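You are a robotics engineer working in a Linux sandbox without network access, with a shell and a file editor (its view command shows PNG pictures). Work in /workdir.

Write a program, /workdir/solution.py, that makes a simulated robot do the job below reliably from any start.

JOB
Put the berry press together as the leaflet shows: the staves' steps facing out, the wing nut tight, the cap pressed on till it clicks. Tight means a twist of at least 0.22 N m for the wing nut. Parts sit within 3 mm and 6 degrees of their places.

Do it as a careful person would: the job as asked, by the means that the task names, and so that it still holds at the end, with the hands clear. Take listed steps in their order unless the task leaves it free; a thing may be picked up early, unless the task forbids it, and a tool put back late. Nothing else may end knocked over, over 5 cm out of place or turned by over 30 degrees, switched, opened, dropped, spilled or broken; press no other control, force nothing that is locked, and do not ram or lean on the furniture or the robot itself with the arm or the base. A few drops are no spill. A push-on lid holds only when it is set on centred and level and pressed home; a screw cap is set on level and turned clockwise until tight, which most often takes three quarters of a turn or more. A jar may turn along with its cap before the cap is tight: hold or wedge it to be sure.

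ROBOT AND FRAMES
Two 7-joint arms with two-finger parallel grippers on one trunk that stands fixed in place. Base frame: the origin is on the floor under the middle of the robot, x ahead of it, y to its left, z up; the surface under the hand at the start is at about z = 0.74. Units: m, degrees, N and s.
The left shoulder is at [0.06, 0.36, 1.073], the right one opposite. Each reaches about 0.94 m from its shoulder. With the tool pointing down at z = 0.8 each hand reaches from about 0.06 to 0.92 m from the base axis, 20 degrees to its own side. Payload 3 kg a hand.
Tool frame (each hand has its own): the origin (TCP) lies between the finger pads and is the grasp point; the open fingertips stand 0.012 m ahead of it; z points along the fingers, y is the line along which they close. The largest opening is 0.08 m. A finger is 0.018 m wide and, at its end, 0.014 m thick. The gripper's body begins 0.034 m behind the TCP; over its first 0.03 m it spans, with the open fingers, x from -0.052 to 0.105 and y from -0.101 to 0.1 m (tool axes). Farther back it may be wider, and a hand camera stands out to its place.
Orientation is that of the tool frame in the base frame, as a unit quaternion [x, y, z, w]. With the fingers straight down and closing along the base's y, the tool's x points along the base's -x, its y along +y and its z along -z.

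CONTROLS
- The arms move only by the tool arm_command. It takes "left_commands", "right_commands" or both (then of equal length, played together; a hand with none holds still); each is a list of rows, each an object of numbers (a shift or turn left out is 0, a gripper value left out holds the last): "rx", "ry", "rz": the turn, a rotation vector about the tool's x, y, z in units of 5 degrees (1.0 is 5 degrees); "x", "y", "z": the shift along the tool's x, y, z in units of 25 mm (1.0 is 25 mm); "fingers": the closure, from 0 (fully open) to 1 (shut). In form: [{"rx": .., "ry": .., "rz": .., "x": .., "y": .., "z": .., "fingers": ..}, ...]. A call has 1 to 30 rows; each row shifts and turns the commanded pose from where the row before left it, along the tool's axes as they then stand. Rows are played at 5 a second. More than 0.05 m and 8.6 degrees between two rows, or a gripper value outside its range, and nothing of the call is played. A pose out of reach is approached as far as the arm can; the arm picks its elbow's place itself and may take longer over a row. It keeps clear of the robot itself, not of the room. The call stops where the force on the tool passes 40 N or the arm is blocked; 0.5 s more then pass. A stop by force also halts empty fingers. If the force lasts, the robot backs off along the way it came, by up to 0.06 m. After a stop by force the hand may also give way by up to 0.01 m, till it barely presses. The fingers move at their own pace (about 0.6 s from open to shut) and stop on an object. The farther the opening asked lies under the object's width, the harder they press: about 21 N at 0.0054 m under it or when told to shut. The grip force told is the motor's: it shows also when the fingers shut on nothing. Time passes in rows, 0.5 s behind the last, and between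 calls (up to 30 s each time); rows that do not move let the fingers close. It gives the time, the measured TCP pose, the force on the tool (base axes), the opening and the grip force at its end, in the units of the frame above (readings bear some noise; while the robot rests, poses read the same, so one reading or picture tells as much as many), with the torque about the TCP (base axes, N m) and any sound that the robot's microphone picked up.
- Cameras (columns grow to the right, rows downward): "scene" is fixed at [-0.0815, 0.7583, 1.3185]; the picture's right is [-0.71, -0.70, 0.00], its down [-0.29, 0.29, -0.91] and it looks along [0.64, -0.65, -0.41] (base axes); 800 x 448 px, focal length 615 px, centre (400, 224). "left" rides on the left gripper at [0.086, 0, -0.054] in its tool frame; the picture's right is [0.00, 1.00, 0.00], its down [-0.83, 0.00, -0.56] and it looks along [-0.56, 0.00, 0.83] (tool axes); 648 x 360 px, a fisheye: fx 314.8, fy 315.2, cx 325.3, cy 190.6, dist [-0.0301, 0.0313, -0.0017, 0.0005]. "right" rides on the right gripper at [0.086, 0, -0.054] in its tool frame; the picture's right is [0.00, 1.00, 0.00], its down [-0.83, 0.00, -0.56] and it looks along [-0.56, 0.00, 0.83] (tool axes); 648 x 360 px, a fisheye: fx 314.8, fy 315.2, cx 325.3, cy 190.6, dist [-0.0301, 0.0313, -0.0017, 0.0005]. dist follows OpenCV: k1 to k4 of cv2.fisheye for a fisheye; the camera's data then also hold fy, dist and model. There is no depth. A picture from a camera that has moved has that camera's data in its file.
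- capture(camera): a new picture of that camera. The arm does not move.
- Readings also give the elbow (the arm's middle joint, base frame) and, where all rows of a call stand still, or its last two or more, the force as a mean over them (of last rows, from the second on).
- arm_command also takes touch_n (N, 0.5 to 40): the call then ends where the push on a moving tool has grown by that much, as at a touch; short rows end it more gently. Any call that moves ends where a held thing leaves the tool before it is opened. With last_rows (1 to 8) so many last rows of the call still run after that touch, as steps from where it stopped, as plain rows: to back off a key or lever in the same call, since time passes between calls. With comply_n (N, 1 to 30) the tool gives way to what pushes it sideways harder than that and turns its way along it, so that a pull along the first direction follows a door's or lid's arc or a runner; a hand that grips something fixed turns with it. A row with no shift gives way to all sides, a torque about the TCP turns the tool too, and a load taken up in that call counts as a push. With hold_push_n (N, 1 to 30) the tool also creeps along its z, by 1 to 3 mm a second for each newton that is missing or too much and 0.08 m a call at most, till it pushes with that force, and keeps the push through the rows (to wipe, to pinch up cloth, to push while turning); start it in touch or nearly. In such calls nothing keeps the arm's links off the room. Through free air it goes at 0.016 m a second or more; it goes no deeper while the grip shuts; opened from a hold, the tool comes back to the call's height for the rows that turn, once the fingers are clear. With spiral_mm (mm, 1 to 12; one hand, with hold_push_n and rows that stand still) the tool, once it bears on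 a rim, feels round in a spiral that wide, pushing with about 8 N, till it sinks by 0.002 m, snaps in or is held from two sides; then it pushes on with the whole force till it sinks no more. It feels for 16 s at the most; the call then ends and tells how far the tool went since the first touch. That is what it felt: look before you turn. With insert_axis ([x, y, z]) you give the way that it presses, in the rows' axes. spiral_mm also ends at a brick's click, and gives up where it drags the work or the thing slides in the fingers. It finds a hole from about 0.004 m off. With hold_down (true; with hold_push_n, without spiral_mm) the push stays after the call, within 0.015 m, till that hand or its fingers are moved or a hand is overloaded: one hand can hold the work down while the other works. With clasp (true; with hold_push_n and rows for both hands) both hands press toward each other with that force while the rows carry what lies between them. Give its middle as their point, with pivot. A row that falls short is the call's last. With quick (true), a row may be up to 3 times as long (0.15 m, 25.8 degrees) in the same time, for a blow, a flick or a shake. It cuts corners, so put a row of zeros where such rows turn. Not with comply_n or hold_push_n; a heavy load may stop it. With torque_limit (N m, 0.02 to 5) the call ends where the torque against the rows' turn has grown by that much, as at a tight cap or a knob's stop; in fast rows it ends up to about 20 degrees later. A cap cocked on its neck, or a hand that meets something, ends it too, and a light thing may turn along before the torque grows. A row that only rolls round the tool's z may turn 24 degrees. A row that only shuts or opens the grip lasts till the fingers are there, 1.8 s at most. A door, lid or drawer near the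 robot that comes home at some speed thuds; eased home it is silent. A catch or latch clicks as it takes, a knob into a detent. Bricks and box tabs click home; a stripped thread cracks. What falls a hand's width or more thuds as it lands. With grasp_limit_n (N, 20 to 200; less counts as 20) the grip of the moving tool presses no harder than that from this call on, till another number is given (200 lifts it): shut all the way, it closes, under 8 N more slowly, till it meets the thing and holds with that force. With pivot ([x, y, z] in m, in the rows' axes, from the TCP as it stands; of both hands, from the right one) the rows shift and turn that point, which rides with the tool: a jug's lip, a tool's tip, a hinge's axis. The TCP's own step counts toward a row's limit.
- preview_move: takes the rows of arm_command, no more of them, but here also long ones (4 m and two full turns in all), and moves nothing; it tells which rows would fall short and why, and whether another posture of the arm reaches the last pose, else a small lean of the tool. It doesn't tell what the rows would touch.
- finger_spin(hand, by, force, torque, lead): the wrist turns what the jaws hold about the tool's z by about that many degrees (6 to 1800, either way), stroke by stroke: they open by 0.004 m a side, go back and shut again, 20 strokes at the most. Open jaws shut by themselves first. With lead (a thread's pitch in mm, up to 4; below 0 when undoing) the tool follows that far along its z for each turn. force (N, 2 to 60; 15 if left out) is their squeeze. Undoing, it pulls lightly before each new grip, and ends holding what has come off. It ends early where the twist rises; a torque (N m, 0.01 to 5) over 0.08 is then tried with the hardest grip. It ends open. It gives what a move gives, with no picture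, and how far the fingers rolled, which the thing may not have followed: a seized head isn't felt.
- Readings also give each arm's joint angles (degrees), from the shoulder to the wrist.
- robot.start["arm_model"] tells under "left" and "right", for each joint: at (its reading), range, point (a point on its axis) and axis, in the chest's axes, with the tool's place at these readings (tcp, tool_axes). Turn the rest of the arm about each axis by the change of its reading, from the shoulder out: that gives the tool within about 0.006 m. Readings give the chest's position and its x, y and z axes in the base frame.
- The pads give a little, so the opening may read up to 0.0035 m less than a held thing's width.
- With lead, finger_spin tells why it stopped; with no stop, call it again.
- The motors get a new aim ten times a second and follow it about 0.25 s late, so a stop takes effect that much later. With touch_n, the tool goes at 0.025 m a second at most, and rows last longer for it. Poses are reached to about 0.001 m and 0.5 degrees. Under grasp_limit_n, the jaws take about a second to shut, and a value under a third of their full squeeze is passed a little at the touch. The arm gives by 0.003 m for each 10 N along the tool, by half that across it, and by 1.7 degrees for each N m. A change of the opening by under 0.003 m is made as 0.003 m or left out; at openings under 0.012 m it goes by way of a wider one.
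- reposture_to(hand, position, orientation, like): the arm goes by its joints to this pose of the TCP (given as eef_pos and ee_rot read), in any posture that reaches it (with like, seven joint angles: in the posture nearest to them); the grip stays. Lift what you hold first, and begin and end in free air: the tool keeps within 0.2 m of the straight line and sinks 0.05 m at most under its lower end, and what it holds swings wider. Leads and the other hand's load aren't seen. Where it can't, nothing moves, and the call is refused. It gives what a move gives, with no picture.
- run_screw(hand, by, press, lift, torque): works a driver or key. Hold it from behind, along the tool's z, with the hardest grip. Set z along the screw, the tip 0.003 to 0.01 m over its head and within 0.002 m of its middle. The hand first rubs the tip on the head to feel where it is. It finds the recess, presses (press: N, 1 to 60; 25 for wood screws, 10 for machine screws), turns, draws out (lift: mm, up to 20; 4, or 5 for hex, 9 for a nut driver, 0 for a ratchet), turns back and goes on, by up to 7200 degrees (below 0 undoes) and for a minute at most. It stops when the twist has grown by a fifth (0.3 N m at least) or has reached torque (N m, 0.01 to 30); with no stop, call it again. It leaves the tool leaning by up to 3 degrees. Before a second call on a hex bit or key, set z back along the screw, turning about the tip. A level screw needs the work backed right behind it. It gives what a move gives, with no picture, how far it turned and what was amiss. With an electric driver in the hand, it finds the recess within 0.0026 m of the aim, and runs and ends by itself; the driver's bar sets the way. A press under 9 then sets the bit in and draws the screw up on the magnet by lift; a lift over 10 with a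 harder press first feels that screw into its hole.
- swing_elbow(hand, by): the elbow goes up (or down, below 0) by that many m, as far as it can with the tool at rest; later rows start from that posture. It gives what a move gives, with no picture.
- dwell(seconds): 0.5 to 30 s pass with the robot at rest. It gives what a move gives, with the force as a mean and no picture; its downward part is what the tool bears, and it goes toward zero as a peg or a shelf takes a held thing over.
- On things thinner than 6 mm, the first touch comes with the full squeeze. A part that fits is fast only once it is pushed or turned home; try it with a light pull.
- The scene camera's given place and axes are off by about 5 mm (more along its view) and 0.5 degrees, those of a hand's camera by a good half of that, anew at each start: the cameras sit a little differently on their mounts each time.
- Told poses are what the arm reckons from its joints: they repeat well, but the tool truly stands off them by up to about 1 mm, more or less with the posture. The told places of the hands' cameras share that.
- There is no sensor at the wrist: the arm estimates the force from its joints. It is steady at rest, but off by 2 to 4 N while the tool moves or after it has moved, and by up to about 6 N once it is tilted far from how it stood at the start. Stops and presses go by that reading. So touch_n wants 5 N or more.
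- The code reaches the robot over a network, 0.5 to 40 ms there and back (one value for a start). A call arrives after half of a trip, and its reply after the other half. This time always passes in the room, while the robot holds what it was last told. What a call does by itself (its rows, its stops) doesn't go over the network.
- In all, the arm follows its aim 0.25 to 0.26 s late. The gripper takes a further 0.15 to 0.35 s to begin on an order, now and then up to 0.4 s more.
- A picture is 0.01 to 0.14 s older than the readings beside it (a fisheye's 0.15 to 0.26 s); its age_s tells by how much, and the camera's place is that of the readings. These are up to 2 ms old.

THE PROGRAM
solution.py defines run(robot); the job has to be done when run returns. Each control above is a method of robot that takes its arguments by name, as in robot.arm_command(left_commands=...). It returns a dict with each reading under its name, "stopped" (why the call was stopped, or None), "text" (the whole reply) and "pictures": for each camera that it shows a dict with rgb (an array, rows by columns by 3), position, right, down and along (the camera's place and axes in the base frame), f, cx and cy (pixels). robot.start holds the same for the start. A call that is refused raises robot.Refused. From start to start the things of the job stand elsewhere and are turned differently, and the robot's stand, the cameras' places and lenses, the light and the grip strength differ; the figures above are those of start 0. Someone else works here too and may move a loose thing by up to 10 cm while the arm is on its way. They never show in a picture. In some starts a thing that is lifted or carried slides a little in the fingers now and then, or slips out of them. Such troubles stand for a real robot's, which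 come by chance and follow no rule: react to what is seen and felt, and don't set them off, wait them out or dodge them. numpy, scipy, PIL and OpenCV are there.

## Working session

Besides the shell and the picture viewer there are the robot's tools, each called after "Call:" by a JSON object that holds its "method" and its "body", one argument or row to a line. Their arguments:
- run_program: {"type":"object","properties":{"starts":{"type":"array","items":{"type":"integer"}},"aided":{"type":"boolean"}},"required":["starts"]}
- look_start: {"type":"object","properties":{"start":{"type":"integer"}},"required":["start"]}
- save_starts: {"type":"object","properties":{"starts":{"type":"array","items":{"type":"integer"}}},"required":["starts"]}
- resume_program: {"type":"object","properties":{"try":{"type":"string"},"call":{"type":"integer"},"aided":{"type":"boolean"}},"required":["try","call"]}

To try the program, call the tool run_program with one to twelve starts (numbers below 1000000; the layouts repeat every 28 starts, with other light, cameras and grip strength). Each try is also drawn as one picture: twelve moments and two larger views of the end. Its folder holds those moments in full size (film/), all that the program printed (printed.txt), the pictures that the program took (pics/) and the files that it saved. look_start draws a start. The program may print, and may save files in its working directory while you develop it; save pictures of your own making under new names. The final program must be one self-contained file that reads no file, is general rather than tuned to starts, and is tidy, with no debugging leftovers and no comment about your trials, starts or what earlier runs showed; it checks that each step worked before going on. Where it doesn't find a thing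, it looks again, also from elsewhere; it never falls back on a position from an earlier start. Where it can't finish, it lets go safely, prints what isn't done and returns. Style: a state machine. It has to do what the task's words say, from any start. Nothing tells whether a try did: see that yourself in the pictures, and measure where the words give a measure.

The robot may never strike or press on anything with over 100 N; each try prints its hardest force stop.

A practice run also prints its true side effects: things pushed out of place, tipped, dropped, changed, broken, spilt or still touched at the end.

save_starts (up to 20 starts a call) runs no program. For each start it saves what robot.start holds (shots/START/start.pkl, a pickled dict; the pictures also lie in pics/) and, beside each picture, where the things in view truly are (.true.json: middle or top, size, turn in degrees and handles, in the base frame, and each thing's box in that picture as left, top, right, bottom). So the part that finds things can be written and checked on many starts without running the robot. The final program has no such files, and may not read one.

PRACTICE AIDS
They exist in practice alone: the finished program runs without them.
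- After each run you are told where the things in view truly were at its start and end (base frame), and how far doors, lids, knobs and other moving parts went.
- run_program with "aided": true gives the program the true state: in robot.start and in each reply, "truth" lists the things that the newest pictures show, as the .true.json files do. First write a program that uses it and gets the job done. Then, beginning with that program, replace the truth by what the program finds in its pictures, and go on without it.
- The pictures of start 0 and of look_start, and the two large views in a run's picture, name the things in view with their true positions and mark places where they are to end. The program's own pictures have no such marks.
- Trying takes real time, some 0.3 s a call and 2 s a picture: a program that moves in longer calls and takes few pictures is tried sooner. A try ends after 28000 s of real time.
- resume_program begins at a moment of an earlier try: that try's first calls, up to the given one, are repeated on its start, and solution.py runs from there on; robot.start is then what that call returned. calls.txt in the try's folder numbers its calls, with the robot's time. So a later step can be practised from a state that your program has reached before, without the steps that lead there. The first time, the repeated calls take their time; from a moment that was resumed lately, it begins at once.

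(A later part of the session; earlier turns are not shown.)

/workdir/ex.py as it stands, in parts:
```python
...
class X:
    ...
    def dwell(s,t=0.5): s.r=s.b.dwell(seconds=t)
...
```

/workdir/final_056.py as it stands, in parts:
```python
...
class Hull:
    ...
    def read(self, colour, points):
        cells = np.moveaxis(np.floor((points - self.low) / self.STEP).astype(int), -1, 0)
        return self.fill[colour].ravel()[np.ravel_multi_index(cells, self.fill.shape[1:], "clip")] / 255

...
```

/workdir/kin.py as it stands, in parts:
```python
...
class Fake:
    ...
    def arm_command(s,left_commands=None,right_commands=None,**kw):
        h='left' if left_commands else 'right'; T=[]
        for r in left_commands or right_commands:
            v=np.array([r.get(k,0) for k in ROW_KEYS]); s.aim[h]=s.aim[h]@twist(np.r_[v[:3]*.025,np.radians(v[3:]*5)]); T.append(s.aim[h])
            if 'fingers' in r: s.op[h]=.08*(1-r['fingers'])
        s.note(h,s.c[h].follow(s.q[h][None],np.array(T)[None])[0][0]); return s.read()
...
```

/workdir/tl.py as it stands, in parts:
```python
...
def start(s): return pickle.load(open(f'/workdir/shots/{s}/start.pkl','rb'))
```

```bash
cd /workdir && sed -n 270,417p runs/056_start282/calls.txt | paste - - - - | cut -c1-200; ls runs/056_start282/pics | tail -60 | grep png | tr '\n' ' '; sed -n 1612,1630p solution.py; grep -n "def play" -A45 solution.py
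```

```text
270 661.6 s arm_command	271 663.0 s arm_command	272 664.6 s arm_command	273 668.1 s arm_command
274 669.5 s arm_command	275 669.5 s capture	276 675.1 s arm_command	277 676.7 s arm_command
278 682.1 s arm_command	279 683.6 s arm_command	280 683.6 s capture	281 689.2 s arm_command
282 690.9 s arm_command	283 696.2 s arm_command	284 697.7 s arm_command	285 697.7 s capture
286 703.3 s arm_command	287 704.9 s arm_command	288 710.2 s arm_command	289 711.6 s arm_command
290 711.6 s capture	291 717.2 s arm_command	292 718.9 s arm_command	293 724.2 s arm_command
294 726.0 s arm_command	295 726.0 s capture	296 731.6 s arm_command	297 733.2 s arm_command
298 738.5 s arm_command	299 739.4 s arm_command	300 739.4 s capture	301 745.0 s arm_command
302 746.7 s arm_command	303 752.0 s arm_command	304 753.5 s arm_command	305 753.5 s capture
306 759.2 s arm_command	307 760.1 s arm_command	308 761.6 s arm_command	309 768.4 s arm_command
310 769.5 s arm_command	311 769.5 s capture	312 772.8 s arm_command	313 772.8 s capture
314 776.1 s arm_command	315 776.1 s capture	316 779.4 s arm_command	317 779.4 s capture
318 782.0 s arm_command	319 782.0 s capture	320 784.5 s arm_command	321 784.5 s capture
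322 786.9 s arm_command	323 786.9 s capture	324 789.3 s arm_command	325 789.3 s capture
326 791.7 s arm_command	327 791.7 s capture	328 793.9 s arm_command	329 799.9 s arm_command
330 799.9 s capture	331 803.1 s arm_command	332 803.1 s capture	333 806.4 s arm_command
334 806.5 s capture	335 809.8 s arm_command	336 809.8 s capture	337 812.9 s arm_command
338 812.9 s capture	339 815.3 s arm_command	340 815.3 s capture	341 817.7 s arm_command
342 817.7 s capture	343 820.1 s arm_command	344 820.1 s capture	345 822.6 s arm_command
346 822.6 s capture	347 835.3 s arm_command	348 836.6 s reposture_to	349 840.6 s arm_command
350 840.6 s capture	351 844.9 s arm_command	352 848.3 s arm_command	353 850.1 s arm_command
354 855.4 s arm_command	355 856.7 s arm_command	356 856.8 s capture	357 862.4 s arm_command
358 864.1 s arm_command	359 870.7 s arm_command	360 875.8 s arm_command	361 877.7 s arm_command
362 877.7 s capture	363 883.4 s arm_command	364 885.0 s arm_command	365 891.5 s arm_command
366 896.4 s arm_command	367 898.4 s arm_command	368 898.4 s capture	369 904.0 s arm_command
370 905.7 s arm_command	371 912.2 s arm_command	372 917.3 s arm_command	373 919.3 s arm_command
374 919.3 s capture	375 925.0 s arm_command	376 926.7 s arm_command	377 933.2 s arm_command
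378 938.3 s arm_command	379 940.1 s arm_command	380 940.1 s capture	381 945.7 s arm_command
382 947.3 s arm_command	383 954.8 s arm_command	384 955.9 s arm_command	385 955.9 s capture
386 957.1 s arm_command	387 958.8 s arm_command	388 960.1 s arm_command	389 961.2 s arm_command
390 962.9 s arm_command	391 969.6 s arm_command	392 972.9 s arm_command	393 974.0 s arm_command
394 974.0 s capture	395 980.1 s arm_command	396 981.3 s arm_command	397 985.2 s arm_command
398 985.3 s capture	399 987.6 s arm_command	400 987.6 s capture	401 990.5 s arm_command
402 990.5 s capture	403 992.1 s arm_command	404 993.8 s arm_command	405 993.8 s capture
406 998.4 s arm_command	407 999.7 s arm_command	408 1001.1 s reposture_to	409 1004.9 s arm_command
410 1006.6 s arm_command	411 1010.3 s arm_command	412 1012.6 s arm_command	413 1013.9 s arm_command
414 1015.5 s arm_command	415 1017.1 s arm_command	416 1017.1 s capture	417 1021.3 s arm_command
355_left.png 357_left.png 359_left.png 361_left.png 364_left.png 366_left.png 368_left.png 370_left.png 373_right.png 375_right.png 377_right.png 379_right.png 381_right.png 383_right.png 385_right.png 387_right.png 389_right.png 394_left.png 400_left.png 406_left.png 413_left.png 419_left.png 426_left.png 431_left.png 440_right.png 445_right.png 447_right.png 449_right.png 452_right.png 463_left.png     def run(self):
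        state = self.locate
        while state:
            try:
                state = state()
            except (Mishap, self.robot.Refused) as mishap:
                print(f"{state.__name__}: {mishap}")
                self.mishaps += 1
                if self.mishaps < MOST_MISHAPS:
                    state = self.recover
                else:
                    state = self.finish if self.mishaps < MOST_MISHAPS + 2 else None
        undone = [f"{kind.name} not on" for kind in self.wanting]
        undone += ["wing nut not tight"] * (not self.tight) + ["cap not clicked home"] * (not self.clicked)
        print("NOT DONE: " + ", ".join(undone) if undone else "The press is together.")

    # ------------------------------------------------------------ what is known

    @property
1383:    def play(self, poses, opening=None, rest=0, **stop_at):
1384-        """Takes the tool through the poses and rests some rows. Returns whether it was stopped as asked."""
1385-        rows = []
1386-        for where in poses:
1387-            for part_way in path_between(self.aim, where, step=0.049, degrees=8.4):
1388-                step = inverse(self.aim) @ part_way
1389-                shift, spin = step[:3, 3].round(4), Rotation.from_matrix(step[:3, :3]).as_rotvec(degrees=True).round(2)
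1390-                self.aim = self.aim @ twist(np.r_[shift, np.radians(spin)])
1391-                rows.append(dict(zip(ROW_KEYS, np.r_[shift / (25 * MM), spin / 5].tolist())))
1392-        rows += [{"x": 0.0} for _ in range(rest)]
1393-        if opening is not None:
1394-            rows[0]["fingers"] = float(1 - opening / FULL_OPENING)
1395-        aim = self.aim
1396-        for first in range(0, len(rows), MOST_ROWS):
1397-            self.aim = self.tool
1398-            self.reading = self.robot.arm_command(**{f"{self.side}_commands": rows[first:first + MOST_ROWS]}, **stop_at)
1399-            self.aim, why = self.tool, self.reading["stopped"]
1400-            if why and "left the tool" in why:
1401-                self.holding = False
1402-                raise Slip("the part slipped out of the fingers")
1403-            if why and ("blocked" in why or not stop_at):
1404-                raise Mishap(why)
1405-            if why:
1406-                return True
1407-        if not stop_at and (norm(self.tool[:3, 3] - aim[:3, 3]) > 10 * MM or angle_between(self.tool, aim) > 4):
1408-            raise Mishap("the arm fell short of its aim")
1409-        self.aim = aim
1410-        return False
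1411-
1412-    def set_fingers(self, opening):
1413-        self.play([], opening, rest=1)
1414-        self.holding = self.holding and opening == 0
1415-
1416-    def settle(self):
1417-        """After a stop the aim is known only roughly; a free tool shows where it is."""
1418-        if norm(self.tool[:3, 3] - self.aim[:3, 3]) > MM or angle_between(self.tool, self.aim) > 0.5:
1419-            self.aim = self.tool
1420-
1421-    def route_to(self, *way):
1422-        """A route from here, if need be once the elbow is swung up; None if there is none."""
1423-        route = find_route(self.chain, self.joints, self.tool, *way)
1424-        if route is None:
1425-            self.reading = self.robot.swing_elbow(hand=self.side, by=0.3)
1426-            route = find_route(self.chain, self.joints, self.tool, *way)
1427-        return route
1428-
```

```bash
cd /workdir && cat > solution.py <<'EOF'
def run(robot):
    print(robot.start["text"])
    print(robot.capture(camera="left")["text"][:200])
    reply = robot.arm_command(left_commands=[{"x": 0.0, "fingers": 1.0}])
    print(reply["text"])
    robot.capture(camera="left")
    robot.capture(camera="scene")
EOF
```

```text
(no output)
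```

Call:
{"method": "resume_program", "body": {
  "try": "056_start282",
  "call": 306
}}

```text
start 282: the program ran to its end; ended at 761 s after 4 calls; force stops 0; side effects: berry nut is still touched; picture: runs/057_start282/film.png
truly, at the start (base frame, m): socket ring middle [0.563, -0.075, 0.752], turned -88.0 degrees; oak stave middle [0.537, 0.293, 0.787], turned -55.0 degrees; oak stave middle [0.462, 0.288, 0.787], turned -126.0 degrees; oak stave middle [0.678, 0.314, 0.787], turned -64.0 degrees; oak stave middle [0.854, 0.307, 0.787], turned 111.0 degrees; oak stave middle [0.806, 0.532, 0.787], turned 145.0 degrees; oak stave middle [0.814, 0.204, 0.787], turned -137.0 degrees; oak stave middle [0.564, 0.198, 0.787], turned -106.0 degrees; oak stave middle [0.843, 0.143, 0.787], turned -165.0 degrees; top hoop middle [0.749, -0.11, 0.749], turned -61.0 degrees; pressing plate middle [0.563, 0.073, 0.766], turned 67.0 degrees; spacer block middle [0.599, 0.554, 0.752], turned 41.0 degrees; spacer block middle [0.883, 0.476, 0.752], turned 126.0 degrees; thrust washer middle [0.677, -0.357, 0.744], turned 153.0 degrees; wing nut middle [0.605, -0.367, 0.75], turned -63.0 degrees; spindle cap middle [0.631, -0.297, 0.749], turned 87.0 degrees
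truly, at the end (base frame, m): socket ring middle [0.73, 0.1, 0.787], turned 1.0 degrees; oak stave middle [0.674, 0.1, 0.826], turned -179.0 degrees; oak stave middle [0.785, 0.101, 0.826], turned 1.0 degrees; oak stave middle [0.769, 0.14, 0.826], turned 45.0 degrees; oak stave middle [0.69, 0.139, 0.826], turned 135.0 degrees; oak stave middle [0.729, 0.156, 0.826], turned 90.0 degrees; oak stave middle [0.769, 0.062, 0.826], turned -44.0 degrees; oak stave middle [0.691, 0.061, 0.826], turned -134.0 degrees; oak stave middle [0.731, 0.045, 0.826], turned -89.0 degrees; top hoop middle [0.73, 0.1, 0.861], turned -91.0 degrees; pressing plate middle [0.73, 0.099, 0.809], turned 47.0 degrees; spacer block middle [0.73, 0.1, 0.871], turned 15.0 degrees; spacer block middle [0.73, 0.1, 0.847], turned 92.0 degrees; thrust washer middle [0.73, 0.101, 0.887], turned 153.0 degrees; wing nut middle [0.73, 0.1, 0.906], turned 114.0 degrees; spindle cap middle [0.631, -0.297, 0.749], turned 87.0 degrees
clock: 759.2
left_eef_pos: [0.7289, 0.1011, 0.9083]
left_ee_rot: [-0.216, 0.976, 0.0, 0.002]
left_wrist_force: [-0.3, -1.0, -2.5]
left_torque: [0.18, 0.05, -0.07]
left_opening: 0.08
left_grasp_force: 0.0
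left_joint angles: [23.4, 39.7, -2.8, 84.7, 2.1, 55.4, 45.0]
left_elbow: [0.3051, 0.258, 1.2639]
right_eef_pos: [0.3601, -0.4201, 1.1199]
right_ee_rot: [0.0, 1.0, -0.001, 0.002]
right_wrist_force: [-0.1, 1.9, 0.5]
right_torque: [-0.23, 0.02, 0.06]
right_opening: 0.0797
right_grasp_force: 0.0
right_joint angles: [-9.3, -47.1, -1.6, 152.4, -1.3, 74.5, -10.0]
right_elbow: [-0.1132, -0.334, 1.3488]
left joints allow a turn about the tool's z of: [280.0, -80.0]
chest position: [0.0001, -0.0001, 1.0732]
chest axes: [[1.0, 0.0, 0.0], [0.0, 1.0, 0.0], [0.0, 0.0, 1.0]]
taken
clock: 760.9
left_eef_pos: [0.7286, 0.0994, 0.9078]
left_ee_rot: [-0.216, 0.976, -0.001, 0.002]
left_wrist_force: [0.5, -2.3, -1.8]
left_mean force: [0.3, -1.83, -2.02]
left_torque: [0.03, 0.03, -0.05]
left_opening: 0.0682
left_grasp_force: 43.2
left_joint angles: [23.5, 39.7, -2.8, 84.7, 2.1, 55.4, 45.0]
left_elbow: [0.3049, 0.258, 1.263]
right_eef_pos: [0.3602, -0.4202, 1.1199]
right_ee_rot: [0.0, 1.0, -0.001, 0.002]
right_wrist_force: [-0.2, 3.2, 0.7]
right_mean force: [-0.16, 2.72, 0.6]
right_torque: [-0.38, 0.06, 0.1]
right_opening: 0.0797
right_grasp_force: 0.0
right_joint angles: [-9.3, -47.1, -1.6, 152.4, -1.3, 74.5, -10.0]
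right_elbow: [-0.1132, -0.334, 1.3488]
left joints allow a turn about the tool's z of: [280.0, -80.0]
chest position: [0.0002, -0.0002, 1.0732]
chest axes: [[1.0, 0.0, -0.0001], [0.0, 1.0, 0.0001], [0.0001, -0.0001, 1.0]]
```

```bash
cd /workdir && cat > solution.py <<'EOF'
def run(robot):
    keys = ("clock", "stopped", "left_eef_pos", "left_ee_rot", "left_torque", "left_wrist_force", "left_opening")
    print("after the last stroke", {k: robot.start.get(k) for k in keys})
    reply = robot.dwell(seconds=1.0)
    print("holding", {k: reply.get(k) for k in keys})
    reply = robot.arm_command(left_commands=[{"x": 0.0, "fingers": 0.0}, {"x": 0.0}, {"x": 0.0}])
    reply = robot.dwell(seconds=1.0)
    print("let go", {k: reply.get(k) for k in keys})
EOF
```

```text
(no output)
```

Call:
{"method": "resume_program", "body": {
  "try": "056_start282",
  "call": 388
}}

```text
start 282: the program ran to its end; ended at 965 s after 3 calls; force stops 1, the hardest at 40 N; side effects: none; picture: runs/058_start282/film.png
truly, at the start (base frame, m): socket ring middle [0.563, -0.075, 0.752], turned -88.0 degrees; oak stave middle [0.537, 0.293, 0.787], turned -55.0 degrees; oak stave middle [0.462, 0.288, 0.787], turned -126.0 degrees; oak stave middle [0.678, 0.314, 0.787], turned -64.0 degrees; oak stave middle [0.854, 0.307, 0.787], turned 111.0 degrees; oak stave middle [0.806, 0.532, 0.787], turned 145.0 degrees; oak stave middle [0.814, 0.204, 0.787], turned -137.0 degrees; oak stave middle [0.564, 0.198, 0.787], turned -106.0 degrees; oak stave middle [0.843, 0.143, 0.787], turned -165.0 degrees; top hoop middle [0.749, -0.11, 0.749], turned -61.0 degrees; pressing plate middle [0.563, 0.073, 0.766], turned 67.0 degrees; spacer block middle [0.599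, 0.554, 0.752], turned 41.0 degrees; spacer block middle [0.883, 0.476, 0.752], turned 126.0 degrees; thrust washer middle [0.677, -0.357, 0.744], turned 153.0 degrees; wing nut middle [0.605, -0.367, 0.75], turned -63.0 degrees; spindle cap middle [0.631, -0.297, 0.749], turned 87.0 degrees
truly, at the end (base frame, m): socket ring middle [0.73, 0.1, 0.787], turned 1.0 degrees; oak stave middle [0.674, 0.1, 0.826], turned -179.0 degrees; oak stave middle [0.785, 0.101, 0.826], turned 1.0 degrees; oak stave middle [0.769, 0.14, 0.826], turned 45.0 degrees; oak stave middle [0.69, 0.139, 0.826], turned 135.0 degrees; oak stave middle [0.729, 0.156, 0.826], turned 90.0 degrees; oak stave middle [0.769, 0.062, 0.826], turned -44.0 degrees; oak stave middle [0.691, 0.061, 0.826], turned -134.0 degrees; oak stave middle [0.731, 0.045, 0.826], turned -89.0 degrees; top hoop middle [0.73, 0.1, 0.861], turned -91.0 degrees; pressing plate middle [0.73, 0.099, 0.809], turned 47.0 degrees; spacer block middle [0.73, 0.1, 0.871], turned 15.0 degrees; spacer block middle [0.73, 0.1, 0.847], turned 92.0 degrees; thrust washer middle [0.73, 0.101, 0.887], turned 153.0 degrees; wing nut middle [0.73, 0.1, 0.901], turned -143.0 degrees; spindle cap middle [0.631, -0.297, 0.749], turned 87.0 degrees
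after the last stroke {'clock': 960.1, 'stopped': 'stopped in row 4 (left hand): the torque grew by the amount asked; the commanded pose is now the measured one', 'left_eef_pos': [0.729, 0.1012, 0.9035], 'left_ee_rot': [0.449, 0.894, -0.003, 0.002], 'left_torque': [0.71, -1.36, -0.04], 'left_wrist_force': [-5.0, 0.2, -0.7], 'left_opening': 0.0679}
holding {'clock': 961.6, 'stopped': None, 'left_eef_pos': [0.729, 0.1012, 0.9035], 'left_ee_rot': [0.445, 0.895, -0.002, 0.002], 'left_torque': [0.19, 0.22, 0.32], 'left_wrist_force': [-0.8, -0.4, -1.2], 'left_opening': 0.0679}
let go {'clock': 964.6, 'stopped': None, 'left_eef_pos': [0.729, 0.1012, 0.9035], 'left_ee_rot': [0.446, 0.895, -0.003, 0.002], 'left_torque': [0.23, -0.18, -0.02], 'left_wrist_force': [-2.7, -0.8, -1.9], 'left_opening': 0.08}
```

```bash
cd /workdir && cp final_056.py solution.py && cmp solution.py runs/056_start282/solution.py && echo "final restored" && python3 -c "import ast;ast.parse(open('solution.py').read());print('parses')"
```

```text
final restored
parses
```

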